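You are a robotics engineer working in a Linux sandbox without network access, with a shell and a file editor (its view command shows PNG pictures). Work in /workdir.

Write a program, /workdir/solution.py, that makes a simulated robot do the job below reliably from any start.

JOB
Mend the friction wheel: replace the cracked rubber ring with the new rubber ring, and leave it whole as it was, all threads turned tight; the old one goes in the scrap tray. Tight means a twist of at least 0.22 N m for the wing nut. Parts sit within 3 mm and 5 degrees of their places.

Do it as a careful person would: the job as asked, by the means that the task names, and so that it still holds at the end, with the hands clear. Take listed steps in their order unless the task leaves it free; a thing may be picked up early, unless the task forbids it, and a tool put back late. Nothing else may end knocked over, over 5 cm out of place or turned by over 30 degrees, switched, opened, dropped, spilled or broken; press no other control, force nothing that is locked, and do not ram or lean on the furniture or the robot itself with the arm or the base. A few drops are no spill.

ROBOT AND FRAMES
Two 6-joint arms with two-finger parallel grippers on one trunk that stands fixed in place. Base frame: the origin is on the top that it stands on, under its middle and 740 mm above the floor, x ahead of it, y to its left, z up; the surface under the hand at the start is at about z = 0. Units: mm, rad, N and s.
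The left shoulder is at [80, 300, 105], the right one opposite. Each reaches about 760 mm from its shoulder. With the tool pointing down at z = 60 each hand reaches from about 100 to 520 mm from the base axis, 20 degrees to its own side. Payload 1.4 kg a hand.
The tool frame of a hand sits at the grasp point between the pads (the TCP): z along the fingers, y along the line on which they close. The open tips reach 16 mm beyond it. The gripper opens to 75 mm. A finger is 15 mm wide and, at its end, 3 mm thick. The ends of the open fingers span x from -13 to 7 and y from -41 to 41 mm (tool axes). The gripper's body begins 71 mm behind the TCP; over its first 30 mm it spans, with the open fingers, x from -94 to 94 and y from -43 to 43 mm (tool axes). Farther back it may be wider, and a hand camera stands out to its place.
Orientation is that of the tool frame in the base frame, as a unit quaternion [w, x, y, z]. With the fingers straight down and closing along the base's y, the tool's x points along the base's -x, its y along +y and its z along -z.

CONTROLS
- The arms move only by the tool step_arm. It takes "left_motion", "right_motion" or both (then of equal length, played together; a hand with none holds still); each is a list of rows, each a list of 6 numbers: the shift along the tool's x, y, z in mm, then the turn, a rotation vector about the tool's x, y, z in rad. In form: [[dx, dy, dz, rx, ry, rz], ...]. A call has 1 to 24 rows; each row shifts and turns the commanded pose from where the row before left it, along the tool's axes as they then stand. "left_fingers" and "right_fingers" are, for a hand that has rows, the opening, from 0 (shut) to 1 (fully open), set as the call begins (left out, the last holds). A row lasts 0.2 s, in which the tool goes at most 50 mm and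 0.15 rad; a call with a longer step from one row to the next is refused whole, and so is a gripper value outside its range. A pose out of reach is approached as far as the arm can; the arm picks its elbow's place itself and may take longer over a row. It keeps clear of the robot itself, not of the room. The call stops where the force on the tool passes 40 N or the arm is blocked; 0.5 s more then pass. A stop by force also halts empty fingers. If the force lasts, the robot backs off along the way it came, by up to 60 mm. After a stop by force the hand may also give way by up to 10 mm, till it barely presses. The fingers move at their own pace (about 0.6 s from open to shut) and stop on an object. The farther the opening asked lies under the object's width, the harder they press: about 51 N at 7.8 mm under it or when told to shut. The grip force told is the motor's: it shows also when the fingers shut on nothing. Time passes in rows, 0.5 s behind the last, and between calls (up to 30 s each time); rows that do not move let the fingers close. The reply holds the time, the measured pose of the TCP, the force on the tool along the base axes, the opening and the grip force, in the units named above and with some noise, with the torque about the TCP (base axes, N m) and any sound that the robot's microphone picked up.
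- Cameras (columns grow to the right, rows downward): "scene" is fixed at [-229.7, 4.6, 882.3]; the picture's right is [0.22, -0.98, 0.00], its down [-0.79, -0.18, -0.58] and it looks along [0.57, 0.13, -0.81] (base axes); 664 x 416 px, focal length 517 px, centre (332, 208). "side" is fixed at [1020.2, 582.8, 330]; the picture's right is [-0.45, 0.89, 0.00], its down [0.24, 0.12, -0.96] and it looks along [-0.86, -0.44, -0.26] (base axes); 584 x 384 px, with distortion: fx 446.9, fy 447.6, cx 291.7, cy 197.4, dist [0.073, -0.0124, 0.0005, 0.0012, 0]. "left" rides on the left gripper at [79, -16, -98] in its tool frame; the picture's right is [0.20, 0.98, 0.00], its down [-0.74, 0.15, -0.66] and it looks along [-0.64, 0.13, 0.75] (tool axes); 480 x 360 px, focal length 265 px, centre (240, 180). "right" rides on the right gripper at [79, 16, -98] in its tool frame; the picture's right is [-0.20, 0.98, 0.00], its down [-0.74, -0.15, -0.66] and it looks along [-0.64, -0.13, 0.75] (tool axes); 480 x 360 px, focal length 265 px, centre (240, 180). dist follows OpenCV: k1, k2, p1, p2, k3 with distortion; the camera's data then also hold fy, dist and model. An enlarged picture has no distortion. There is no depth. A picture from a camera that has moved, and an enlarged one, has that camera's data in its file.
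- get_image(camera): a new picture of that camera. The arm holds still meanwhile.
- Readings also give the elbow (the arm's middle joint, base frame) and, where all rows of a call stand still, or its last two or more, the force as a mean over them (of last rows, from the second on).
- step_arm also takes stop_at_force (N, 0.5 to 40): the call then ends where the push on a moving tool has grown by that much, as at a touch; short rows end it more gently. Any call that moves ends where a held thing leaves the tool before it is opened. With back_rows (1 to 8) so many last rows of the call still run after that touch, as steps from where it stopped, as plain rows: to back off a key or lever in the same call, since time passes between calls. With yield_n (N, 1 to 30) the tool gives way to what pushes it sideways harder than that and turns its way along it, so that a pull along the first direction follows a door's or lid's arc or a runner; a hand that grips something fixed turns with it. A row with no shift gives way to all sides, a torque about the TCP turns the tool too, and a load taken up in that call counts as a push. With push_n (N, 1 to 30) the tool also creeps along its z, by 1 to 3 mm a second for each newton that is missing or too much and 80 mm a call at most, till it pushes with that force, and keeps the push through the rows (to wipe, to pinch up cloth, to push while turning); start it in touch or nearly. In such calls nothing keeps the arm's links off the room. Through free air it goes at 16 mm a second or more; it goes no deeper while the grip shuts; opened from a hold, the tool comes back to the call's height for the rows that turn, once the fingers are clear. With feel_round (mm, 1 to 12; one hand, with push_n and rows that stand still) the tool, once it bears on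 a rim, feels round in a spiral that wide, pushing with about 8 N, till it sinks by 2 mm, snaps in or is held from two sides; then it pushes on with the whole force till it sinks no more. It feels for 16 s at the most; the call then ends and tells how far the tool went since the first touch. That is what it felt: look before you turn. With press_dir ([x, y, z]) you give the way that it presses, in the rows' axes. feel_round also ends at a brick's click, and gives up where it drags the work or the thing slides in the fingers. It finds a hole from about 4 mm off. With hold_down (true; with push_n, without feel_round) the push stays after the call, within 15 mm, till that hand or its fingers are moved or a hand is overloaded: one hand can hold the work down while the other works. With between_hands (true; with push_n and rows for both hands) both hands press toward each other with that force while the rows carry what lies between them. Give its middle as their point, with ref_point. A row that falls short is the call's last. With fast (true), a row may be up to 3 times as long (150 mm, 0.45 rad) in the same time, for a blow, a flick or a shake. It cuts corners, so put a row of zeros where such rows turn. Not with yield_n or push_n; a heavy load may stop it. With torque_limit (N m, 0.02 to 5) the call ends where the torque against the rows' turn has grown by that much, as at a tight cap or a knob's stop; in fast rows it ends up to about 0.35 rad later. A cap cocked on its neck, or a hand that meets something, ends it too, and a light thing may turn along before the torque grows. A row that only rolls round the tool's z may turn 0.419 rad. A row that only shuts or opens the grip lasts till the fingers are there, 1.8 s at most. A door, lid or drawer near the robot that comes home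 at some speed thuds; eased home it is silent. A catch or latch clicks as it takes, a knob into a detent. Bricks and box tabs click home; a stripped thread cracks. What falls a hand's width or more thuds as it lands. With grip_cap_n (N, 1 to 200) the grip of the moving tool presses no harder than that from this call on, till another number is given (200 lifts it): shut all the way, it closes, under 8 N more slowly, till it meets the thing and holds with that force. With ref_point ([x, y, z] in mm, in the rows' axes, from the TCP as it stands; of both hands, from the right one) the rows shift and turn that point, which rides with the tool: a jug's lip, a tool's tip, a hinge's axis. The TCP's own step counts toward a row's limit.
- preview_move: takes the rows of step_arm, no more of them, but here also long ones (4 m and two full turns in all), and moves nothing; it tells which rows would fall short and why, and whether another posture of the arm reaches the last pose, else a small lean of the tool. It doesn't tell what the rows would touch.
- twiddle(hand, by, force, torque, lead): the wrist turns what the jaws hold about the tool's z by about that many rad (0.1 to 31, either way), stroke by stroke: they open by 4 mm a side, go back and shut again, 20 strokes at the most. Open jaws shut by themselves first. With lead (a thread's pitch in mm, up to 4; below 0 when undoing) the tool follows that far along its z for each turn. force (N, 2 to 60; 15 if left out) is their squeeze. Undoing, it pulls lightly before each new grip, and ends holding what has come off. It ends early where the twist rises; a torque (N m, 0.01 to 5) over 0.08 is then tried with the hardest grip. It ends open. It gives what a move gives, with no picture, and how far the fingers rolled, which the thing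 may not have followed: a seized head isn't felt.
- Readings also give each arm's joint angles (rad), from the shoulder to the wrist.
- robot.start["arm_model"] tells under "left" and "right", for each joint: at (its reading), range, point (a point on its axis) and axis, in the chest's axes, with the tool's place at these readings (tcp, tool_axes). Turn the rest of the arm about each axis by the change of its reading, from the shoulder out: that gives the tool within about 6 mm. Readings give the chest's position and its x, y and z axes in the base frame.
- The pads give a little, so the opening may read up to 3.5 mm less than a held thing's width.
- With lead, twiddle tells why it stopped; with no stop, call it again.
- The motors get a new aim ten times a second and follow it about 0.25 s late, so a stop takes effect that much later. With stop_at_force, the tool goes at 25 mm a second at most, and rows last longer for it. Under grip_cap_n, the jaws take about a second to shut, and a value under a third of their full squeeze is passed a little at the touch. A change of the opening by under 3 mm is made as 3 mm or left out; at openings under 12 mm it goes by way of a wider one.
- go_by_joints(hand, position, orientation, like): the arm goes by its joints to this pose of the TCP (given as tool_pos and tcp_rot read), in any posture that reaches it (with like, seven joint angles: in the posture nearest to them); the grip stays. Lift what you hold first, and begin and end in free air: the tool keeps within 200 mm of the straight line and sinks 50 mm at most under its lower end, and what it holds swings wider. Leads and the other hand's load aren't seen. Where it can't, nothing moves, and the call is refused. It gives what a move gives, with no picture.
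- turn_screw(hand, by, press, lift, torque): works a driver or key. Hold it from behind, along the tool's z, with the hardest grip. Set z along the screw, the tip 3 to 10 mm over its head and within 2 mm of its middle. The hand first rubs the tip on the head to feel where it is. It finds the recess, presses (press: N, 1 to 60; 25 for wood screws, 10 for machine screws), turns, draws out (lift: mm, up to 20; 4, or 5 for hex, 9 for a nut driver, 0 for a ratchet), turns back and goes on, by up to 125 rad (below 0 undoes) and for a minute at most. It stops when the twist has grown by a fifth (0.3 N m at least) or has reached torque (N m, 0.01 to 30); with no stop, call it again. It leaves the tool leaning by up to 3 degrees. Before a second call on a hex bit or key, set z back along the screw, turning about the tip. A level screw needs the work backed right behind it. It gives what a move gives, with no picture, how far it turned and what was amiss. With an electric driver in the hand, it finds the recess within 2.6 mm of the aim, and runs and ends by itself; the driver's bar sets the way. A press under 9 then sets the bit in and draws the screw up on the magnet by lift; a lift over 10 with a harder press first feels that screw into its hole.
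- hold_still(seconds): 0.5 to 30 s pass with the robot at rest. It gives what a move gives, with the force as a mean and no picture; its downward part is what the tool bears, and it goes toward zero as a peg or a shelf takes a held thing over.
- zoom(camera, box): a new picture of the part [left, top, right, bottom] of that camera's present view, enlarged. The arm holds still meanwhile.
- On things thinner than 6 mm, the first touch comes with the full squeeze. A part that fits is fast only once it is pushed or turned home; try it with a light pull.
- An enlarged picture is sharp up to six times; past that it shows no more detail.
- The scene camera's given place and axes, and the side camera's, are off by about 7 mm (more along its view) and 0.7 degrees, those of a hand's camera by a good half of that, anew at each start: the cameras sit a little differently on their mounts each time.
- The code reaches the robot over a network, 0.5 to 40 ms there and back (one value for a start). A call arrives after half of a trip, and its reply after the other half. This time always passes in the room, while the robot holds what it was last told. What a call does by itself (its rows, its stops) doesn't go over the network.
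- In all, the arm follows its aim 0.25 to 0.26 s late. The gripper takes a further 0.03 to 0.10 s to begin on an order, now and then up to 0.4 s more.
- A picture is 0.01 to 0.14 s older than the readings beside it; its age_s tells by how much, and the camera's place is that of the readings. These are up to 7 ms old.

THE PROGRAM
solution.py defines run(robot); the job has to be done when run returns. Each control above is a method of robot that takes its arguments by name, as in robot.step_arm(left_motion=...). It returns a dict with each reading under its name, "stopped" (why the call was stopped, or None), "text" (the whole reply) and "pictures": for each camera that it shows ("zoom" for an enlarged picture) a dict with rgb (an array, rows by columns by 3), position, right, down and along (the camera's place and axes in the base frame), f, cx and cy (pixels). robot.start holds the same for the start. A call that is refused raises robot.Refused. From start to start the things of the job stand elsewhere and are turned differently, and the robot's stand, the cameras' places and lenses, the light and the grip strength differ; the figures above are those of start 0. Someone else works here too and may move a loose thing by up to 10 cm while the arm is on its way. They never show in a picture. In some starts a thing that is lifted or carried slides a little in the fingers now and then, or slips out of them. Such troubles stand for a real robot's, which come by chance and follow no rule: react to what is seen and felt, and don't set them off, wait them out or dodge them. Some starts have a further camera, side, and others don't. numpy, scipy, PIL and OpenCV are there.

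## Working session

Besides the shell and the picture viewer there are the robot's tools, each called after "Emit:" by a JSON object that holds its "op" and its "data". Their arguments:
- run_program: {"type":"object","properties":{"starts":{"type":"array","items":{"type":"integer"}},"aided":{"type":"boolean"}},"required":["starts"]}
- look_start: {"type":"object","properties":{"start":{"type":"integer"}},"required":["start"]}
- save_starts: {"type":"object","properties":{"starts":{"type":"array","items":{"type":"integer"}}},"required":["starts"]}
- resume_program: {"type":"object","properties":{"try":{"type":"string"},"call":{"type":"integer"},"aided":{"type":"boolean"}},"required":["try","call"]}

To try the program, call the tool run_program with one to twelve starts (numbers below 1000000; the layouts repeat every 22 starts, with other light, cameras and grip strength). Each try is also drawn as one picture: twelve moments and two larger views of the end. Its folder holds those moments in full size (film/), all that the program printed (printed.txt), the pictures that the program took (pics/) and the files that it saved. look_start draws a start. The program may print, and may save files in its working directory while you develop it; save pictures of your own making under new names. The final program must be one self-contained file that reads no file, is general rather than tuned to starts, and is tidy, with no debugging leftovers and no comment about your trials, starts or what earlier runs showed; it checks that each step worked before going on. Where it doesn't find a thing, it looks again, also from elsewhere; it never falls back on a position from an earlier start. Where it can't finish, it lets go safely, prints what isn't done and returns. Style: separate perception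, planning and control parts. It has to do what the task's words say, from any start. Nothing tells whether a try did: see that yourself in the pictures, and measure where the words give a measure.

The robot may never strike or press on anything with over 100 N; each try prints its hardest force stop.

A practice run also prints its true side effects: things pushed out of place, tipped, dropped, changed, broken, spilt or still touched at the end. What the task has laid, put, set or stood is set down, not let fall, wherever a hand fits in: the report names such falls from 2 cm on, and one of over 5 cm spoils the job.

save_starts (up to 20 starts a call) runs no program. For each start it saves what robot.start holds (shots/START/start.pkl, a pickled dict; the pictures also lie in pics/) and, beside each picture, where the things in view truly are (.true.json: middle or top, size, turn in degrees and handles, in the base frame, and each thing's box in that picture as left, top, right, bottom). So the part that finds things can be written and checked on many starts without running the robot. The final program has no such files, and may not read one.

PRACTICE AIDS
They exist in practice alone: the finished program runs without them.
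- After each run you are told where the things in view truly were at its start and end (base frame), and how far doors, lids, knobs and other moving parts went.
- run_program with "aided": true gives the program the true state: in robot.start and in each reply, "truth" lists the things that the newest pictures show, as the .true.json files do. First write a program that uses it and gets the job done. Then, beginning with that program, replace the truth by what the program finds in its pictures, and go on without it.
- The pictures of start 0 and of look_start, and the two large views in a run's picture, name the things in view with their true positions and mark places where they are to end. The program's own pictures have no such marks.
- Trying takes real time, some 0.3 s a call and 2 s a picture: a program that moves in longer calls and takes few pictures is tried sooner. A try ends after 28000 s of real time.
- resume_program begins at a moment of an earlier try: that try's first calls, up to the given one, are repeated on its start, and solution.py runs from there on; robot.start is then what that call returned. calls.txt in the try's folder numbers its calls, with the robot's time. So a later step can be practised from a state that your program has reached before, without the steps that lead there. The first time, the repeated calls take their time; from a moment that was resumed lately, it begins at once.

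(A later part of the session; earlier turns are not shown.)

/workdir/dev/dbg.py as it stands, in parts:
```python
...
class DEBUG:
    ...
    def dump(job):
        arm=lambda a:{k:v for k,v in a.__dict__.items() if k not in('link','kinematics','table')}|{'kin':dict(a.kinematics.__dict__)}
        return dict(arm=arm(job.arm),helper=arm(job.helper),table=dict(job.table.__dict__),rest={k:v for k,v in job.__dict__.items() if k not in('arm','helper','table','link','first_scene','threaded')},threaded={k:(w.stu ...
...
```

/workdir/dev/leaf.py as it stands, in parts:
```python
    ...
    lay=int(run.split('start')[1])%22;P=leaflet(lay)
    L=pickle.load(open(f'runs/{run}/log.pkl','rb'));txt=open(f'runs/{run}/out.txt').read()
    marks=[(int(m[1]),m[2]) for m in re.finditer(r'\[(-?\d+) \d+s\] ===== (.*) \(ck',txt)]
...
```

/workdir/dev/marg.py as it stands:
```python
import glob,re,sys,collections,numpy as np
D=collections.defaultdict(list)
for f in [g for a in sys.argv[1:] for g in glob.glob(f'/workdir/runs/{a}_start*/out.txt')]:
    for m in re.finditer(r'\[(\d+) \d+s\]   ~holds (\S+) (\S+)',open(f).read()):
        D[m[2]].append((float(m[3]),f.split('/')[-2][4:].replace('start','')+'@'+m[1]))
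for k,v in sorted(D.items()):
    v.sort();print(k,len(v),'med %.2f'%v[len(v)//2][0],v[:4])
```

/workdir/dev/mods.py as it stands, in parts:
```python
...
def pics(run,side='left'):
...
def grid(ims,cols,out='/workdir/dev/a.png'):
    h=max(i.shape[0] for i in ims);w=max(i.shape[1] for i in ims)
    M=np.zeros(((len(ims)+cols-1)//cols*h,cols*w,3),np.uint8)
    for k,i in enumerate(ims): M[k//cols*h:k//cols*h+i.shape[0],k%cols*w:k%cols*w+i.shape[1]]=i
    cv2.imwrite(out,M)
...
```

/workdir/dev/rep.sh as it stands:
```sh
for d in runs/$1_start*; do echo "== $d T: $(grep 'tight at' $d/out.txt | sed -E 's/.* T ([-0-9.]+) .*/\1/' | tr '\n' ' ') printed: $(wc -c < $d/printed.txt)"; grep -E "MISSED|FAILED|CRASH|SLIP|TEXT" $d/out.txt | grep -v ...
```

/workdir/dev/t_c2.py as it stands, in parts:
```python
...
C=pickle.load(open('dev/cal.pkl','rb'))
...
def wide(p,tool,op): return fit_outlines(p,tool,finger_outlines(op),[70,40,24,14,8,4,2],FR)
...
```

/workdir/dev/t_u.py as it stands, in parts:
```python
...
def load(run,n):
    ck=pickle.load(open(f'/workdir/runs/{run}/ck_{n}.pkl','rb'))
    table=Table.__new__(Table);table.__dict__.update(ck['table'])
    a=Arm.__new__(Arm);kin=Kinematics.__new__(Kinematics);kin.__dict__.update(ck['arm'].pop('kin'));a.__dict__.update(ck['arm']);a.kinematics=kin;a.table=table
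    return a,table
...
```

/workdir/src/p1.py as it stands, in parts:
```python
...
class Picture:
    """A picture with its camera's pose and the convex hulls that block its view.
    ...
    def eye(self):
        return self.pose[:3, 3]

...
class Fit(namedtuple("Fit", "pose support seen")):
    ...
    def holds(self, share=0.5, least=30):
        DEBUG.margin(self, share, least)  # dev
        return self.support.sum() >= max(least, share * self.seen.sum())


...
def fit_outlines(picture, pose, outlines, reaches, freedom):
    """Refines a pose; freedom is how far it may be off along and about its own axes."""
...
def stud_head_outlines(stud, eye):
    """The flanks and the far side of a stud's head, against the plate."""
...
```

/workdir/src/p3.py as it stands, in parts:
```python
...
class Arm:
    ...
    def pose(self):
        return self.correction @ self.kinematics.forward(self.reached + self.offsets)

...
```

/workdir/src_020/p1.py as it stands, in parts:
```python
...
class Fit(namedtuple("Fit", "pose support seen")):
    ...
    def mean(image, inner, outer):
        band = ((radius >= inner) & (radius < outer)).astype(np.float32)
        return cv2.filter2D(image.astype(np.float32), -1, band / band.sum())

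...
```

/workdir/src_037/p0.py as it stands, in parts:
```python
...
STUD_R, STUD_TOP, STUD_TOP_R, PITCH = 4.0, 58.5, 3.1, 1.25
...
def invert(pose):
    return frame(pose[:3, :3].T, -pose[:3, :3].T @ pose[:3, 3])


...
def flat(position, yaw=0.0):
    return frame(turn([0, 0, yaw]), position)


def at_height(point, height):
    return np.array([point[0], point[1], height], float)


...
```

Emit:
{"op": "run_program", "data": {"starts": [98,97,107,108,110,112,113,114,115,116,117,118]}}

```text
start 98: the program ran to its end; ended at 1059 s after 570 calls; force stops 0; side effects: none; picture: runs/038_start98/film.png
truly, at the start (base frame, mm): new rubber ring middle [247.0, -38.0, 8.0], turned -112.0 degrees; clamp plate middle [403.0, 233.0, 56.0], turned -135.0 degrees; wing nut middle [371.0, 202.0, 59.0], turned -135.0 degrees; wing nut middle [447.0, 222.0, 59.0], turned -135.0 degrees; wing nut middle [391.0, 277.0, 59.0], turned -135.0 degrees; cracked rubber ring middle [403.0, 233.0, 38.0], turned -135.0 degrees; scrap top [559.0, 503.0, 4.0], turned -108.0 degrees; scrap tray middle [559.0, 503.0, 15.0], turned -108.0 degrees; leaflet middle [656.0, 135.0, 133.0], turned -143.0 degrees
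truly, at the end (base frame, mm): new rubber ring middle [404.0, 233.0, 38.0], turned -78.0 degrees; clamp plate middle [403.0, 233.0, 56.0], turned -135.0 degrees; wing nut middle [371.0, 202.0, 58.0], turned -130.0 degrees; wing nut middle [447.0, 222.0, 58.0], turned -128.0 degrees; wing nut middle [391.0, 277.0, 58.0], turned -127.0 degrees; cracked rubber ring middle [554.0, 502.0, 12.0], turned -52.0 degrees; scrap top [559.0, 503.0, 4.0], turned -108.0 degrees; scrap tray middle [559.0, 503.0, 15.0], turned -108.0 degrees

start 97: the program ran to its end; ended at 1062 s after 560 calls; force stops 0; side effects: none; picture: runs/038_start97/film.png
truly, at the start (base frame, mm): new rubber ring middle [281.0, 237.0, 8.0], turned 50.0 degrees; clamp plate middle [438.0, 198.0, 56.0], turned -135.0 degrees; wing nut middle [407.0, 166.0, 59.0], turned -135.0 degrees; wing nut middle [482.0, 186.0, 59.0], turned -135.0 degrees; wing nut middle [427.0, 241.0, 59.0], turned -135.0 degrees; cracked rubber ring middle [438.0, 198.0, 38.0], turned -135.0 degrees; scrap top [681.0, 305.0, 4.0], turned -134.0 degrees; scrap tray middle [681.0, 305.0, 15.0], turned -134.0 degrees; leaflet middle [557.0, -68.0, 133.0], turned -126.0 degrees
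truly, at the end (base frame, mm): new rubber ring middle [439.0, 197.0, 38.0], turned 32.0 degrees; clamp plate middle [439.0, 197.0, 56.0], turned -135.0 degrees; wing nut middle [407.0, 166.0, 58.0], turned -137.0 degrees; wing nut middle [482.0, 186.0, 58.0], turned -129.0 degrees; wing nut middle [427.0, 241.0, 58.0], turned -128.0 degrees; cracked rubber ring middle [677.0, 307.0, 12.0], turned -92.0 degrees; scrap top [681.0, 305.0, 4.0], turned -134.0 degrees; leaflet middle [557.0, -68.0, 133.0], turned -126.0 degrees

start 107: the program ran to its end; ended at 1060 s after 561 calls; force stops 0; side effects: none; picture: runs/038_start107/film.png
truly, at the start (base frame, mm): new rubber ring middle [203.0, -47.0, 8.0], turned 174.0 degrees; clamp plate middle [368.0, 127.0, 56.0], turned -135.0 degrees; wing nut middle [336.0, 95.0, 59.0], turned -135.0 degrees; wing nut middle [411.0, 116.0, 59.0], turned -135.0 degrees; wing nut middle [356.0, 171.0, 59.0], turned -135.0 degrees; cracked rubber ring middle [368.0, 127.0, 38.0], turned -135.0 degrees; scrap top [594.0, 274.0, 4.0], turned -131.0 degrees; scrap tray middle [594.0, 274.0, 15.0], turned -131.0 degrees; leaflet middle [652.0, -16.0, 133.0], turned -139.0 degrees
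truly, at the end (base frame, mm): new rubber ring middle [369.0, 127.0, 38.0], turned -155.0 degrees; clamp plate middle [368.0, 126.0, 56.0], turned -136.0 degrees; wing nut middle [336.0, 95.0, 58.0], turned 21.0 degrees; wing nut middle [411.0, 116.0, 58.0], turned 42.0 degrees; wing nut middle [356.0, 171.0, 58.0], turned 39.0 degrees; cracked rubber ring middle [589.0, 274.0, 12.0], turned -91.0 degrees; scrap top [594.0, 274.0, 4.0], turned -131.0 degrees; scrap tray middle [594.0, 274.0, 15.0], turned -131.0 degrees

start 108: the program ran to its end; ended at 1130 s after 640 calls; force stops 0; side effects: none; picture: runs/038_start108/film.png
truly, at the start (base frame, mm): new rubber ring middle [252.0, -234.0, 8.0], turned 130.0 degrees; clamp plate middle [368.0, 127.0, 56.0], turned -135.0 degrees; wing nut middle [336.0, 95.0, 59.0], turned -135.0 degrees; wing nut middle [411.0, 116.0, 59.0], turned -135.0 degrees; wing nut middle [356.0, 171.0, 59.0], turned -135.0 degrees; cracked rubber ring middle [368.0, 127.0, 38.0], turned -135.0 degrees; scrap top [518.0, 392.0, 4.0], turned -162.0 degrees; scrap tray middle [518.0, 392.0, 15.0], turned -162.0 degrees; leaflet middle [599.0, -9.0, 133.0], turned -117.0 degrees
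truly, at the end (base frame, mm): new rubber ring middle [369.0, 128.0, 38.0], turned -167.0 degrees; clamp plate middle [369.0, 127.0, 56.0], turned -135.0 degrees; wing nut middle [336.0, 95.0, 58.0], turned -118.0 degrees; wing nut middle [411.0, 116.0, 58.0], turned -74.0 degrees; wing nut middle [356.0, 171.0, 58.0], turned 41.0 degrees; cracked rubber ring middle [521.0, 394.0, 12.0], turned -176.0 degrees; scrap top [518.0, 392.0, 4.0], turned -162.0 degrees; scrap tray middle [518.0, 392.0, 15.0], turned -162.0 degrees

start 110: the program ran to its end; ended at 1154 s after 661 calls; force stops 0; side effects: none; picture: runs/038_start110/film.png
truly, at the start (base frame, mm): new rubber ring middle [258.0, -267.0, 8.0], turned 77.0 degrees; clamp plate middle [332.0, 92.0, 56.0], turned -135.0 degrees; wing nut middle [301.0, 60.0, 59.0], turned -135.0 degrees; wing nut middle [376.0, 80.0, 59.0], turned -135.0 degrees; wing nut middle [321.0, 135.0, 59.0], turned -135.0 degrees; cracked rubber ring middle [332.0, 92.0, 38.0], turned -135.0 degrees; scrap top [446.0, 331.0, 4.0], turned -147.0 degrees; scrap tray middle [446.0, 331.0, 15.0], turned -147.0 degrees; leaflet middle [606.0, -34.0, 133.0], turned -135.0 degrees
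truly, at the end (base frame, mm): new rubber ring middle [333.0, 92.0, 38.0], turned 161.0 degrees; clamp plate middle [332.0, 92.0, 56.0], turned -135.0 degrees; wing nut middle [301.0, 60.0, 58.0], turned -16.0 degrees; wing nut middle [376.0, 80.0, 58.0], turned 24.0 degrees; wing nut middle [321.0, 135.0, 58.0], turned 33.0 degrees; cracked rubber ring middle [445.0, 333.0, 12.0], turned -101.0 degrees; scrap top [446.0, 331.0, 4.0], turned -147.0 degrees; scrap tray middle [446.0, 331.0, 15.0], turned -147.0 degrees

start 112: the program ran to its end; ended at 1075 s after 565 calls; force stops 0; side effects: none; picture: runs/038_start112/film.png
truly, at the start (base frame, mm): new rubber ring middle [147.0, -128.0, 8.0], turned -113.0 degrees; clamp plate middle [297.0, 127.0, 56.0], turned -135.0 degrees; wing nut middle [265.0, 95.0, 59.0], turned -135.0 degrees; wing nut middle [340.0, 116.0, 59.0], turned -135.0 degrees; wing nut middle [285.0, 171.0, 59.0], turned -135.0 degrees; cracked rubber ring middle [297.0, 127.0, 38.0], turned -135.0 degrees; scrap top [492.0, 270.0, 4.0], turned -167.0 degrees; scrap tray middle [492.0, 270.0, 15.0], turned -167.0 degrees; leaflet middle [551.0, -69.0, 133.0], turned -135.0 degrees
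truly, at the end (base frame, mm): new rubber ring middle [297.0, 128.0, 38.0], turned -76.0 degrees; clamp plate middle [297.0, 128.0, 56.0], turned -135.0 degrees; wing nut middle [265.0, 95.0, 58.0], turned -12.0 degrees; wing nut middle [340.0, 116.0, 58.0], turned 34.0 degrees; wing nut middle [285.0, 171.0, 58.0], turned 37.0 degrees; cracked rubber ring middle [490.0, 271.0, 12.0], turned -122.0 degrees; scrap top [492.0, 270.0, 4.0], turned -167.0 degrees; scrap tray middle [492.0, 270.0, 15.0], turned -167.0 degrees; leaflet middle [551.0, -69.0, 133.0], turned -135.0 degrees

start 113: the program ran to its end; ended at 1123 s after 607 calls; force stops 0; side effects: none; picture: runs/038_start113/film.png
truly, at the start (base frame, mm): new rubber ring middle [203.0, -145.0, 8.0], turned 104.0 degrees; clamp plate middle [368.0, 198.0, 56.0], turned -135.0 degrees; wing nut middle [336.0, 166.0, 59.0], turned -135.0 degrees; wing nut middle [411.0, 186.0, 59.0], turned -135.0 degrees; wing nut middle [356.0, 241.0, 59.0], turned -135.0 degrees; cracked rubber ring middle [368.0, 198.0, 38.0], turned -135.0 degrees; scrap top [589.0, 397.0, 4.0], turned -145.0 degrees; scrap tray middle [589.0, 397.0, 15.0], turned -145.0 degrees; leaflet middle [617.0, 36.0, 133.0], turned -133.0 degrees
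truly, at the end (base frame, mm): new rubber ring middle [368.0, 197.0, 38.0], turned 146.0 degrees; clamp plate middle [368.0, 198.0, 56.0], turned -135.0 degrees; wing nut middle [336.0, 166.0, 58.0], turned 41.0 degrees; wing nut middle [411.0, 186.0, 58.0], turned -135.0 degrees; wing nut middle [356.0, 241.0, 58.0], turned -132.0 degrees; cracked rubber ring middle [585.0, 398.0, 12.0], turned -16.0 degrees; scrap top [589.0, 397.0, 4.0], turned -145.0 degrees; scrap tray middle [589.0, 397.0, 15.0], turned -145.0 degrees

start 114: the program ran to its end; ended at 1050 s after 558 calls; force stops 0; side effects: none; picture: runs/038_start114/film.png
truly, at the start (base frame, mm): new rubber ring middle [200.0, 57.0, 8.0], turned -154.0 degrees; clamp plate middle [438.0, 198.0, 56.0], turned -135.0 degrees; wing nut middle [407.0, 166.0, 59.0], turned -135.0 degrees; wing nut middle [482.0, 186.0, 59.0], turned -135.0 degrees; wing nut middle [427.0, 241.0, 59.0], turned -135.0 degrees; cracked rubber ring middle [438.0, 198.0, 38.0], turned -135.0 degrees; scrap top [661.0, 441.0, 4.0], turned -151.0 degrees; scrap tray middle [661.0, 441.0, 15.0], turned -151.0 degrees; leaflet middle [612.0, -21.0, 133.0], turned -144.0 degrees
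truly, at the end (base frame, mm): new rubber ring middle [438.0, 198.0, 38.0], turned -129.0 degrees; clamp plate middle [439.0, 198.0, 56.0], turned -135.0 degrees; wing nut middle [407.0, 166.0, 58.0], turned -133.0 degrees; wing nut middle [482.0, 186.0, 58.0], turned -134.0 degrees; wing nut middle [427.0, 241.0, 58.0], turned 53.0 degrees; cracked rubber ring middle [660.0, 442.0, 12.0], turned -176.0 degrees; scrap top [661.0, 441.0, 4.0], turned -151.0 degrees

start 115: the program ran to its end; ended at 1045 s after 572 calls; force stops 0; side effects: none; picture: runs/038_start115/film.png
truly, at the start (base frame, mm): new rubber ring middle [198.0, 40.0, 8.0], turned -148.0 degrees; clamp plate middle [403.0, 233.0, 56.0], turned -135.0 degrees; wing nut middle [371.0, 202.0, 59.0], turned -135.0 degrees; wing nut middle [447.0, 222.0, 59.0], turned -135.0 degrees; wing nut middle [391.0, 277.0, 59.0], turned -135.0 degrees; cracked rubber ring middle [403.0, 233.0, 38.0], turned -135.0 degrees; scrap tray middle [561.0, 480.0, 15.0], turned -151.0 degrees; leaflet middle [694.0, 121.0, 133.0], turned -126.0 degrees
truly, at the end (base frame, mm): new rubber ring middle [404.0, 233.0, 38.0], turned -124.0 degrees; clamp plate middle [403.0, 233.0, 56.0], turned -134.0 degrees; wing nut middle [371.0, 202.0, 58.0], turned -134.0 degrees; wing nut middle [447.0, 222.0, 58.0], turned -123.0 degrees; wing nut middle [391.0, 277.0, 58.0], turned -125.0 degrees; cracked rubber ring middle [563.0, 481.0, 12.0], turned -163.0 degrees; scrap top [561.0, 480.0, 4.0], turned -151.0 degrees; scrap tray middle [561.0, 480.0, 15.0], turned -151.0 degrees

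start 116: the program ran to its end; ended at 1159 s after 636 calls; force stops 0; side effects: none; picture: runs/038_start116/film.png
truly, at the start (base frame, mm): new rubber ring middle [264.0, -153.0, 8.0], turned -15.0 degrees; clamp plate middle [438.0, 198.0, 56.0], turned -135.0 degrees; wing nut middle [407.0, 166.0, 59.0], turned -135.0 degrees; wing nut middle [482.0, 186.0, 59.0], turned -135.0 degrees; wing nut middle [427.0, 241.0, 59.0], turned -135.0 degrees; cracked rubber ring middle [438.0, 198.0, 38.0], turned -135.0 degrees; scrap top [613.0, 403.0, 4.0], turned -160.0 degrees; scrap tray middle [613.0, 403.0, 15.0], turned -160.0 degrees; leaflet middle [692.0, 66.0, 133.0], turned -136.0 degrees
truly, at the end (base frame, mm): new rubber ring middle [439.0, 198.0, 38.0], turned 43.0 degrees; clamp plate middle [439.0, 198.0, 56.0], turned -135.0 degrees; wing nut middle [407.0, 166.0, 58.0], turned -133.0 degrees; wing nut middle [482.0, 186.0, 58.0], turned 149.0 degrees; wing nut middle [427.0, 241.0, 58.0], turned -132.0 degrees; cracked rubber ring middle [615.0, 406.0, 12.0], turned -169.0 degrees; scrap top [613.0, 403.0, 4.0], turned -160.0 degrees

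start 117: the program ran to its end; ended at 1023 s after 565 calls; force stops 0; side effects: none; picture: runs/038_start117/film.png
truly, at the start (base frame, mm): new rubber ring middle [205.0, -6.0, 8.0], turned -135.0 degrees; clamp plate middle [403.0, 163.0, 56.0], turned -135.0 degrees; wing nut middle [371.0, 131.0, 59.0], turned -135.0 degrees; wing nut middle [447.0, 151.0, 59.0], turned -135.0 degrees; wing nut middle [391.0, 206.0, 59.0], turned -135.0 degrees; cracked rubber ring middle [403.0, 163.0, 38.0], turned -135.0 degrees; scrap top [531.0, 432.0, 4.0], turned -110.0 degrees; scrap tray middle [531.0, 432.0, 15.0], turned -110.0 degrees; leaflet middle [626.0, -73.0, 133.0], turned -133.0 degrees
truly, at the end (base frame, mm): new rubber ring middle [404.0, 162.0, 38.0], turned -99.0 degrees; clamp plate middle [403.0, 163.0, 56.0], turned -134.0 degrees; wing nut middle [371.0, 131.0, 58.0], turned 40.0 degrees; wing nut middle [447.0, 151.0, 58.0], turned -135.0 degrees; wing nut middle [391.0, 206.0, 58.0], turned 162.0 degrees; cracked rubber ring middle [523.0, 432.0, 12.0], turned -71.0 degrees; scrap top [531.0, 432.0, 4.0], turned -110.0 degrees; scrap tray middle [531.0, 432.0, 15.0], turned -110.0 degrees

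start 118: the program ran to its end; ended at 1040 s after 559 calls; force stops 0; side effects: none; picture: runs/038_start118/film.png
truly, at the start (base frame, mm): new rubber ring middle [261.0, 30.0, 8.0], turned -8.0 degrees; clamp plate middle [438.0, 198.0, 56.0], turned -135.0 degrees; wing nut middle [407.0, 166.0, 59.0], turned -135.0 degrees; wing nut middle [482.0, 186.0, 59.0], turned -135.0 degrees; wing nut middle [427.0, 241.0, 59.0], turned -135.0 degrees; cracked rubber ring middle [438.0, 198.0, 38.0], turned -135.0 degrees; scrap top [653.0, 319.0, 4.0], turned -118.0 degrees; scrap tray middle [653.0, 319.0, 15.0], turned -118.0 degrees; leaflet middle [606.0, -94.0, 133.0], turned -135.0 degrees
truly, at the end (base frame, mm): new rubber ring middle [438.0, 198.0, 38.0], turned 40.0 degrees; clamp plate middle [439.0, 198.0, 56.0], turned -135.0 degrees; wing nut middle [407.0, 166.0, 58.0], turned -139.0 degrees; wing nut middle [482.0, 186.0, 58.0], turned -137.0 degrees; wing nut middle [427.0, 241.0, 58.0], turned -119.0 degrees; cracked rubber ring middle [652.0, 319.0, 12.0], turned -71.0 degrees; scrap top [653.0, 319.0, 4.0], turned -118.0 degrees; leaflet middle [606.0, -94.0, 133.0], turned -135.0 degrees
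```

```bash
cd /workdir; cp -r src src_038; sh dev/rep.sh 038; python dev/marg.py 038; python dev/leaf.py 30 038; cat runs/038_*/printed.txt | head; grep -H "camera" runs/038*/out.txt | grep -v holds | cut -c6-130 | sed 's/\/out.txt//; s/\[12 12 12 12 12 12 12 12\] \[/ [/'
```

```text
== runs/038_start107 T: 0.59 0.63 0.59 0.66 0.85 0.55  printed: 0
== runs/038_start108 T: 0.56 0.54 0.54 0.61 0.57 0.59  printed: 0
[41 59s] MISSED the new ring isn't where it was
== runs/038_start110 T: 0.61 0.58 0.7 0.79 0.64 0.82  printed: 0
[41 59s] MISSED the new ring isn't where it was
[395 649s] TEXT ['stopped in row 1 (left hand): the held thing left the tool; the commanded pose is now the measured one'] 0.0
[395 649s] SLIP nut 1 [320.6 117.8  79.5] yaw -125 tilt 0.8 None
[395 649s] MISSED the nut 1 slipped out of the fingers
== runs/038_start112 T: 0.63 0.53 0.55 0.55 0.6 0.54  printed: 0
== runs/038_start113 T: 0.6 0.84 0.68 0.66 0.53 0.56  printed: 0
== runs/038_start114 T: 0.61 0.69 0.68 0.73 0.7 0.7  printed: 0
== runs/038_start115 T: 0.58 0.55 0.55 0.79 0.88 0.62  printed: 0
== runs/038_start116 T: 0.71 0.63 0.64 0.66 0.78 0.6  printed: 0
[87 119s] MISSED the fingers lost nut 1
== runs/038_start117 T: 0.6 0.65 0.71 0.53 0.57 0.59  printed: 0
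== runs/038_start118 T: 0.56 0.61 0.63 0.69 0.53 0.84  printed: 0
== runs/038_start97 T: 0.55 0.64 0.62 0.68 0.62 0.54  printed: 0
== runs/038_start98 T: 0.66 0.6 0.75 0.55 0.6 0.55  printed: 0
attempt>fetch_new_ring>calibrate_camera 9 med 1.55 [(1.25, '110@51'), (1.32, '110@49'), (1.34, '110@47'), (1.49, '108@50')]
attempt>get_ready>calibrate_camera 13 med 1.53 [(1.22, '97@4'), (1.34, '114@4'), (1.35, '115@4'), (1.41, '117@4')]
attempt>get_ready>find_wheel 72 med 1.53 [(1.32, '97@10'), (1.32, '98@12'), (1.36, '110@10'), (1.39, '97@12')]
attempt>take_off_nut>sight_stud 36 med 1.72 [(1.56, '114@137'), (1.62, '97@132'), (1.65, '112@136'), (1.65, '113@176')]
fetch_new_ring>pick_ring>fit_ring 8 med 2.34 [(0.0, '108@38'), (0.01, '108@41'), (0.05, '110@41'), (0.08, '110@38')]
get_ready>locate>find_wheel 12 med 1.63 [(1.55, '113@6'), (1.58, '112@6'), (1.6, '110@6'), (1.6, '114@6')]
locate>find_plate>fit_plate 48 med 1.89 [(1.69, '107@191'), (1.69, '112@188'), (1.69, '112@312'), (1.71, '98@308')]
locate>find_ring>fit_ring 72 med 1.88 [(1.5, '115@212'), (1.53, '112@246'), (1.53, '97@213'), (1.54, '113@258')]
put_plate>refit_load>fit_plate 13 med 1.87 [(1.75, '112@295'), (1.81, '97@288'), (1.82, '115@288'), (1.84, '113@337')]
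put_ring>refit_load>fit_ring 28 med 2.10 [(1.68, '98@262'), (1.72, '107@266'), (1.74, '112@228'), (1.76, '110@315')]
run>attempt>inspect 15 med 1.75 [(1.59, '97@554'), (1.61, '107@553'), (1.61, '107@555'), (1.66, '108@634')]
scrap_old_ring>pick_ring>fit_ring 12 med 2.02 [(1.57, '116@269'), (1.62, '115@214'), (1.73, '108@279'), (1.73, '114@220')]
screw_on_nut>pick_nut>find_nut 37 med 1.54 [(1.4, '110@368'), (1.43, '108@394'), (1.46, '110@489'), (1.46, '115@447')]
screw_on_nut>start_nut>fit_stud 76 med 1.30 [(0.8, '116@537'), (0.85, '118@453'), (0.85, '98@466'), (0.85, '98@467')]
seat_new_ring>pick_ring>fit_ring 12 med 2.37 [(2.31, '118@255'), (2.34, '107@255'), (2.34, '113@297'), (2.35, '112@250')]
seat_plate>pick_plate>fit_plate 12 med 1.76 [(1.67, '97@281'), (1.68, '113@330'), (1.7, '112@285'), (1.73, '107@292')]
stand_nut>locate_nut>find_nut 72 med 1.71 [(1.43, '107@83'), (1.43, '110@135'), (1.49, '107@313'), (1.49, '108@459')]
start_nut>refit_load>fit_held_nut 38 med 1.85 [(1.73, '114@382'), (1.76, '117@460'), (1.76, '98@464'), (1.77, '107@322')]
survey>locate>find_tray 12 med 1.67 [(1.65, '108@20'), (1.65, '113@20'), (1.67, '107@20'), (1.67, '110@20')]
take_off_nut>refit_load>fit_held_nut 36 med 1.90 [(1.52, '108@129'), (1.61, '110@225'), (1.67, '107@174'), (1.69, '107@69')]
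take_off_plate>pick_plate>fit_plate 12 med 1.84 [(1.73, '107@193'), (1.77, '98@189'), (1.8, '97@188'), (1.82, '112@190')]
take_off_plate>refit_load>fit_plate 12 med 1.91 [(1.81, '116@250'), (1.84, '113@240'), (1.86, '112@196'), (1.89, '107@201')]
tray_floor>locate>find_tray 36 med 1.67 [(1.67, '107@217'), (1.67, '107@229'), (1.67, '107@249'), (1.67, '108@275')]
0 038_start110 find the wheel: 26 @1 r fing [ 392. -300.  120.]
7 038_start117 find the wheel: 17 @1 r fing [ 383. -224.  124.]
038_start107:[4 7s] camera [12 12 12 12 12 12 11 11]  [ 79.5 -10.7 -97.8]
038_start108:[4 6s] camera [12 12 12 12 11 12 11 11]  [ 83.  -14.7 -92.9]
038_start108:[34 52s] camera [12  9 12 12 12 10 11 11]  [ 82.5  16.9 -96.8]
038_start108:[50 74s] camera [12 12 12 12 12 11 11  4]  [ 82.4  16.9 -96.9]
038_start110:[4 6s] camera [12 12 12 12 11 12 11 11]  [ 76.6 -15.5 -89.6]
038_start110:[34 53s] camera [12 12 12 12 12 12 11 11]  [ 79.1  16.7 -96. ]
038_start110:[47 73s] camera [12  0 12 12 12 12 11  6]  [ 79.2  16.9 -95.9]
038_start110:[49 74s] camera [ 0 12  8 12 12 12  9 11]  [ 79.2  16.8 -95.9]
038_start110:[51 76s] camera [ 0 12 12 12 12 12  1 11]  [ 79.2  16.6 -95.9]
038_start110:[53 78s] camera [12 12 12 12 12  8 11 11]  [ 79.2  16.8 -95.9]
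038_start112:[4 6s] camera [12 12 12 12 10 12 11 11]  [ 78.2 -17.3 -98.4]
038_start113:[4 7s] camera [12 12 12 12  8 12 11 11]  [  83.7  -13.7 -105.9]
038_start113:[34 51s] camera [12 12 12 12 12 12 11 10]  [ 80.8  15.3 -97.4]
038_start114:[4 6s] camera [12 12  5 12  6 12  7 11]  [ 85.  -22.2 -99.5]
038_start115:[4 6s] camera [ 0 12 10 12 10 12 10 12]  [ 80.8 -19.8 -96.8]
038_start115:[6 8s] camera [12 12 12 12 10 12 11 12]  [ 80.8 -19.9 -97. ]
038_start116:[4 6s] camera [12 12 12 12  6 12 11 11]  [  83.1  -19.4 -105.4]
038_start116:[34 52s] camera [12 12 12 12 12 10 11 11]  [ 78.3  17.5 -96.5]
038_start117:[4 6s] camera [12 12  7 12  7 12  8 11]  [ 78.1 -18.2 -94.2]
038_start118:[4 6s] camera [12 12 12 12  4 12 11 11]  [ 82.3 -17.9 -94.4]
038_start97:[4 5s] camera [ 9 12  5 12  6 12  3 11]  [ 80.9 -15.1 -99.6]
038_start98:[4 6s] camera [ 7 12 12 12  8 12  9 11]  [ 72.  -21.3 -88.1]
```

```bash
cd /workdir && grep -v "~holds" runs/038_start110/out.txt | sed -n '20,48p' | cut -c1-170; echo; grep -v "~holds" runs/038_start108/out.txt | grep "locate new\|close" | head -8 | cut -c1-170;  echo; grep -v "~holds" runs/038_start116/out.txt | awk -F'[[ ]' '$2>68 && $2<100' | cut -c1-170
```

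```text
[41 59s] close None []
[41 59s] MISSED the new ring isn't where it was
[43 65s] locate new ring 0.92 [ 272.6 -235.     8.6] yaw -0 tilt 1.3 []
[47 73s] camera [12  0 12 12 12 12 11  6] [12 12 12 12 12 12 12 12] [ 79.2  16.9 -95.9]
[49 74s] camera [ 0 12  8 12 12 12  9 11] [12 12 12 12 12 12 12 12] [ 79.2  16.8 -95.9]
[51 76s] camera [ 0 12 12 12 12 12  1 11] [12 12 12 12 12 12 12 12] [ 79.2  16.6 -95.9]
[53 78s] camera [12 12 12 12 12  8 11 11] [12 12 12 12 12 12 12 12] [ 79.2  16.8 -95.9]
[55 80s] locate new ring 0.75 [ 279.7 -226.3    0.3] yaw 0 tilt 4.4 []
[55 80s] plan new ring (0.0, -1, 0, 0) roll -0
[57 82s] close [ 275.3 -226.5   -5.3] yaw 18 tilt 5.1 []
[61 89s] ring up  o 15.0 F [-1.   0.9 -1.3] T -0.02 p [ 298.  -293.3   98.1] h 17 []
[63 92s] refit [ 1.4  0.7 -1.6  0.4  2.6  0. ]
[78 104s] put new ring gap 2.5  o 14.7 F [0.  1.1 6.1] T -0.04 p [235.4 -65.1  23.9] h 13 []
[85 116s] locate new ring 0.74 [166.8 -56.4   4.4] yaw -0 tilt 0.7 []
[85 116s] ===== find room for the clamp plate (ck 15)
[85 116s] ===== take off nut 1 (ck 14)
[87 119s] stud [121  25  13  27  21   7] [129  25  25  32  32  13] [ 0.2  0.3 -1.7]
[90 122s] wings 45.0 48.23702573073848 None
[92 125s] wings 45.0 47.91891252846243 None
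[97 136s]   ~stroke 48.5  o 14.1 F [-0.5 -0.5 -9.9] T -0.04 p [-2.1  0.6  0.8] h 110 None
[98 140s]   ~regrip  o 30.3 F [0.6 0.3 1.2] T -0.01 p [ 0.4 -1.3  1.3] h -90 None
[99 143s]   ~stroke 49.2  o 15.0 F [ 0.6 -1.1 -7.4] T -0.01 p [-2.3  0.5  2.3] h 90 None
[100 147s]   ~regrip  o 30.0 F [-1.3  1.9  0. ] T 0.02 p [0.1 0.2 1.3] h -90 None
[101 151s]   ~stroke 49.9  o 15.3 F [-0.9 -1.4 -8.3] T -0.02 p [-2.4  0.4  1.3] h 89 None
[102 154s]   ~regrip  o 30.3 F [-0.3  2.3  0.2] T 0.04 p [-0.9  0.1 -1.1] h -90 None
[103 158s]   ~stroke 50.5  o 15.3 F [-1.   0.2 -9.3] T 0.01 p [-2.5  0.2 -0.7] h 89 None
[104 162s]   ~regrip  o 30.3 F [ 1.5 -1.5  0.8] T 0.03 p [ 0.7 -0.2  0.5] h -90 None
[105 165s]   ~stroke 51.1  o 14.4 F [-0.3 -0.7 -9.9] T -0.02 p [-2.6  0.1 -0.2] h 89 None
[106 169s]   ~regrip  o 30.3 F [0.6 0.1 0.7] T -0.02 p [-0.6  0.5 -0.1] h -90 None

[30 44s] locate new ring 0.92 [ 252.2 -238.8    6.1] yaw -0 tilt 0.8 []
[36 54s] locate new ring 0.75 [ 253.8 -228.6    1.3] yaw -0 tilt 1.8 []
[38 57s] close None []
[41 59s] close None []
[45 65s] locate new ring 0.87 [ 298.3 -172.2    4.7] yaw -0 tilt 0.5 []
[52 76s] locate new ring 0.77 [ 297.2 -161.9    1.9] yaw -0 tilt 1.9 []
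[54 78s] close [ 297.7 -165.8   -0.2] yaw 20 tilt 2.0 []
[90 118s] locate new ring 0.74 [213.6 -10.1   1.7] yaw -0 tilt 0.3 []

[73 95s] locate new ring 0.66 [208.3   9.6   2.4] yaw -0 tilt 0.3 []
[73 95s] ===== find room for the clamp plate (ck 15)
[73 95s] ===== take off nut 1 (ck 14)
[75 98s] stud [137  48  33  28  18  21] [137  48  48  32  32  26] [-0.8  0.8 -0.3]
[78 101s] wings 45.0 48.60216762899964 None
[80 104s] wings 45.0 48.43627195876377 None
[84 110s]   ~stroke 48.5  o 13.7 F [-0.1 -0.3 -9.8] T -0.04 p [-1.5 -0.4  1.7] h 110 None
[85 115s]   ~regrip  o 29.6 F [-1.   0.6 -0.7] T 0.05 p [ 0.4  4.1 -0.1] h -90 None
[86 118s]   ~stroke 48.7  o 14.2 F [ 0.7  0.1 -7.3] T -0.04 p [-1.  -3.4  3.5] h 90 None
[87 119s]   ~long pull  o 2.0 F [ -1.2  -0.9 -10. ] T -0.01 p [-1.1 -3.5 11.4] h 90 None
[87 119s] MISSED the fingers lost nut 1
[91 126s] wings 81.0 50.929894739851164 None
[93 129s] wings 81.0 50.719429120134464 None
[98 140s]   ~stroke 49.3  o 15.0 F [-0.6 -0.4 -6.4] T -0.04 p [-0.9 -2.6  0.9] h 110 None
[99 144s]   ~regrip  o 30.0 F [0.3 0.  0.9] T 0.03 p [-0.1 -0.7  1.3] h -90 None
```

```bash
cd /workdir && cat > /tmp/q.py <<'E'
exec(open('/workdir/dev/t_c2.py').read().split("rng=")[0])
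rows=[]
for s,v in sorted(C.items()):
    F=[]
    for raw,n,a in v:
        p=Picture(raw,n[4],n[1]);f=wide(p,n[2],n[3]);F.append((a['camera'],f,(invert(f.pose)@p.pose)[:3,3]))
    for cam in ('left','right'):
        G=[x for x in F if x[0]==cam]
        if len(G)<2: continue
        b=max(G,key=lambda x:x[1].support.sum())
        for x in G:
            if x is not b: rows.append((round(float(np.linalg.norm(x[2]-b[2])),2),s,x[1].support,x[1].holds(0.6),(x[2]-b[2]).round(2)))
for r in sorted(rows,key=lambda r:-r[0]): print(*r)
E
python /tmp/q.py
```

```text
1.58 4 [0 0 0 0 0 7 0 0] False [-0.68  1.16 -0.83]
1.0 11 [ 1 10  0 12  0 12  0  0] True [-0.44  0.24 -0.86]
0.99 5 [12 12 12 12  7 12  0  0] True [ 0.55  0.83 -0.  ]
0.39 31 [ 6 12  3 12  7 12  0 11] True [-0.16  0.32 -0.15]
0.36 97 [ 8 12  5 12  6 12  2 11] True [-0.12  0.28 -0.19]
0.33 101 [ 5 12  8 12 12 12  1 11] True [-0.18  0.25 -0.14]
0.27 49 [ 0 12  8 12 12 12  1 11] True [-0.15 -0.04 -0.22]
0.27 86 [12 11 12 12 12 10 11 11] True [ 0.06 -0.22 -0.15]
0.25 13 [ 2 12  9 12 12 12  1 11] True [-0.14  0.08 -0.19]
0.25 57 [ 1 12  9 12 10 12  5 11] True [0.04 0.13 0.21]
0.21 99 [ 0 12  2 12 10 12  8 11] True [0.04 0.09 0.19]
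0.19 88 [12  5 12 12 12 10 11 11] True [0.09 0.16 0.01]
0.19 95 [12 12 11 12  7 12  5 11] True [-0.09  0.15 -0.07]
0.18 77 [ 8 12  2 12 12 12  6 11] True [-0.15  0.09 -0.04]
0.18 101 [12  1 11 12 10 12 11 11] True [-0.02 -0.09  0.15]
0.16 51 [12 12 12 12  1 12  8 11] True [ 0.07  0.13 -0.04]
0.16 75 [ 5 12  2 12  6 12  2 11] True [-0.06  0.14 -0.05]
0.15 7 [12 12 10 12  1 12  7 11] True [ 0.12  0.1  -0.01]
0.14 79 [ 1 12  9 12 10 12  5 11] True [-0.09  0.03  0.1 ]
0.12 53 [ 6 12  2 12  9 12  4 11] True [ 0.07 -0.09 -0.  ]
0.1 11 [10 12  0 12 10 12  7 11] True [-0.02  0.01 -0.09]
0.1 55 [12  5 11  9  9 12 11  4] True [ 0.01 -0.09 -0.04]
0.1 57 [12  0 11 12  9 12 11 12] True [ 0.05  0.08 -0.  ]
0.1 79 [12  2 12 12  8 12 11 11] True [-0.08 -0.07 -0.  ]
0.09 98 [12 12  5 12  8 12 10  7] True [-0.03 -0.07  0.06]
0.08 71 [ 2 12 12 12 12 12  8 11] True [ 0.04 -0.    0.07]
0.07 53 [12  2 12  8 12 10 11  7] True [-0.02 -0.07  0.  ]
0.05 75 [12  1 12  8 12  8 12  8] True [-0.04 -0.02  0.03]
0.05 98 [ 6 12 12 12  9 12  9  7] True [0.01 0.04 0.03]
0.02 31 [12  0 12  9 11 10 10  8] True [-0.02 -0.01 -0.01]
0.02 97 [12  1 12  8 10 10 11  8] True [ 0.01 -0.01 -0.02]
```

```bash
cd /workdir && cat > /tmp/q2.py <<'E'
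exec(open('/workdir/dev/mods.py').read())
import re
DEBUG.margin=lambda *a:None
ims=[]
for run,i in (('038_start116',537),('038_start118',453),('038_start98',466),('038_start98',467),('038_start112',None),('038_start107',None)):
    T=open(f'runs/{run}/out.txt').read().splitlines()
    if i is None: i=[int(re.match(r'\[(\d+)',l)[1]) for l in T if 'fit_stud' in l][0]
    print([l[:150] for l in T if l.startswith(f'[{i} ')])
    p=[p for p in pics(run) if p.index==i][0]
    im=cv2.resize(p.rgb[...,::-1],None,fx=1.1,fy=1.1);ims.append(im)
grid(ims,3)
E
python /tmp/q2.py
```

```text
['[537 966s]   ~holds screw_on_nut>start_nut>fit_stud 0.80 [5 6 5] [24  6  6]', '[537 966s] stud None']
['[453 842s]   ~holds screw_on_nut>start_nut>fit_stud 0.85 [9 4 4] [24  6  6]', '[453 842s] stud None']
['[466 875s]   ~holds screw_on_nut>start_nut>fit_stud 0.85 [10  5  2] [24  6  6]', '[466 875s] stud None']
['[467 875s]   ~holds screw_on_nut>start_nut>fit_stud 0.85 [10  5  2] [24  6  6]', '[467 875s] stud None']
['[325 602s]   ~holds screw_on_nut>start_nut>fit_stud 1.30 [14  6  6] [24  6  6]', '[325 602s] stud [-0.3 -1.6  0. ]']
['[325 585s]   ~holds screw_on_nut>start_nut>fit_stud 1.45 [17  6  6] [24  6  6]', '[325 585s] stud [-0.7 -1.2  0. ]']
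```

View /workdir/dev/a.png

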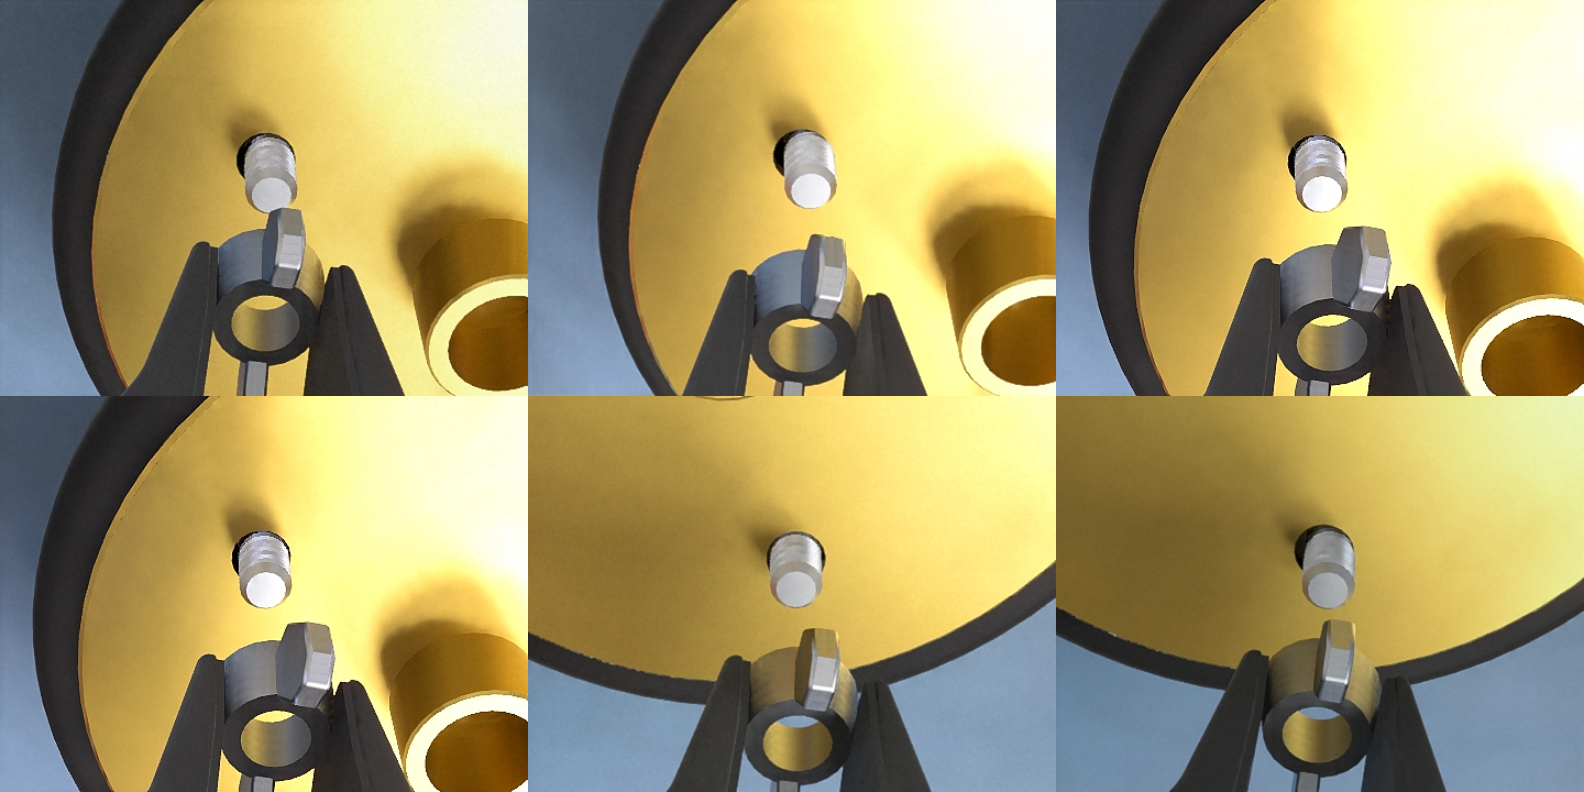

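```bash
cd /workdir && cat > dev/t_st0.py <<'E'
exec(open('/workdir/dev/mods.py').read())
import re
out=[]
for d in sorted(glob.glob('runs/03[5-8]_start*')):
    if not os.path.exists(d+'/out.txt'): continue
    T=open(d+'/out.txt').read().splitlines()
    idx=[int(re.match(r'\[(\d+)',l)[1]) for l in T if '>fit_stud' in l]
    if not idx: continue
    P={p.index:p for p in pics(d[5:])}
    for i in idx:
        p=P[i];ray=p.pose[:3,:3]@np.r_[(np.array([240,180])-p.centre)/p.focal,1];top=p.eye+ray*(STUD_TOP-p.eye[2])/ray[2]
        out.append((d[5:],i,p,at_height(top,0)))
pickle.dump(out,open('dev/stud.pkl','wb'));print(len(out))
E
python dev/t_st0.py; cat > dev/t_st1.py <<'E'
exec(open('/workdir/dev/mods.py').read())
DEBUG.margin=lambda *a:None
D=pickle.load(open('dev/stud.pkl','rb'))
def fs(p,stud,edge):
    o=[x._replace(feature=edge[0],sign=edge[1],threshold=edge[2]) for x in stud_head_outlines(np.zeros(3),p.eye-stud)]
    return fit_outlines(p,flat(stud),o,[p.focal/50,p.focal/150+1,2],[2,2,0,0,0,0])
R={}
for run,i,p,stud in D:
    p.mix=p.goldness-2*p.blueness
    F={e:fs(p,stud,e) for e in (('blueness',-1,0.08),('blueness',-1,0.04),('goldness',1,0.15),('goldness',1,0.1),('mix',1,0.25))}
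    ref=F[('blueness',-1,0.08)]
    for e,f in F.items(): R.setdefault(e,[]).append((f.support.sum(),*(invert(flat([0,0,0],np.arctan2(*(stud-p.eye)[1::-1])))[:2,:2]@(f.pose[:2,3]-ref.pose[:2,3])),ref.support.sum()))
    for k in list(vars(p)):
        if k not in ('rgb','balance','focal','centre','pose','hulls','tool','index'): del vars(p)[k]
for e,r in R.items():
    r=np.array(r);g=r[:,3]>=22
    print(e,'support pct',np.percentile(r[:,0],[0,2,10,50]),'<20:',(r[:,0]<20).sum(),'diff mean',r[g,1:3].mean(0),'max',np.abs(r[g,1:3]).max(0),'weak max',np.abs(r[~g,1:3]).max(0))
E
python dev/t_st1.py
```

```text
218
('blueness', -1, 0.08) support pct [13.   18.68 21.   26.  ] <20: 5 diff mean [0. 0.] max [0. 0.] weak max [0. 0.]
('blueness', -1, 0.04) support pct [16.   19.34 22.   26.  ] <20: 5 diff mean [-0. -0.] max [0.03 0.02] weak max [0.07 0.08]
('goldness', 1, 0.15) support pct [17. 27. 30. 32.] <20: 1 diff mean [ 0.07 -0.01] max [0.19 0.1 ] weak max [0.64 0.13]
('goldness', 1, 0.1) support pct [17.   27.34 30.   32.  ] <20: 1 diff mean [ 0.07 -0.01] max [0.19 0.1 ] weak max [0.64 0.13]
('mix', 1, 0.25) support pct [21.  23.  25.7 29. ] <20: 0 diff mean [ 0.02 -0.01] max [0.11 0.09] weak max [0.27 0.11]
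```

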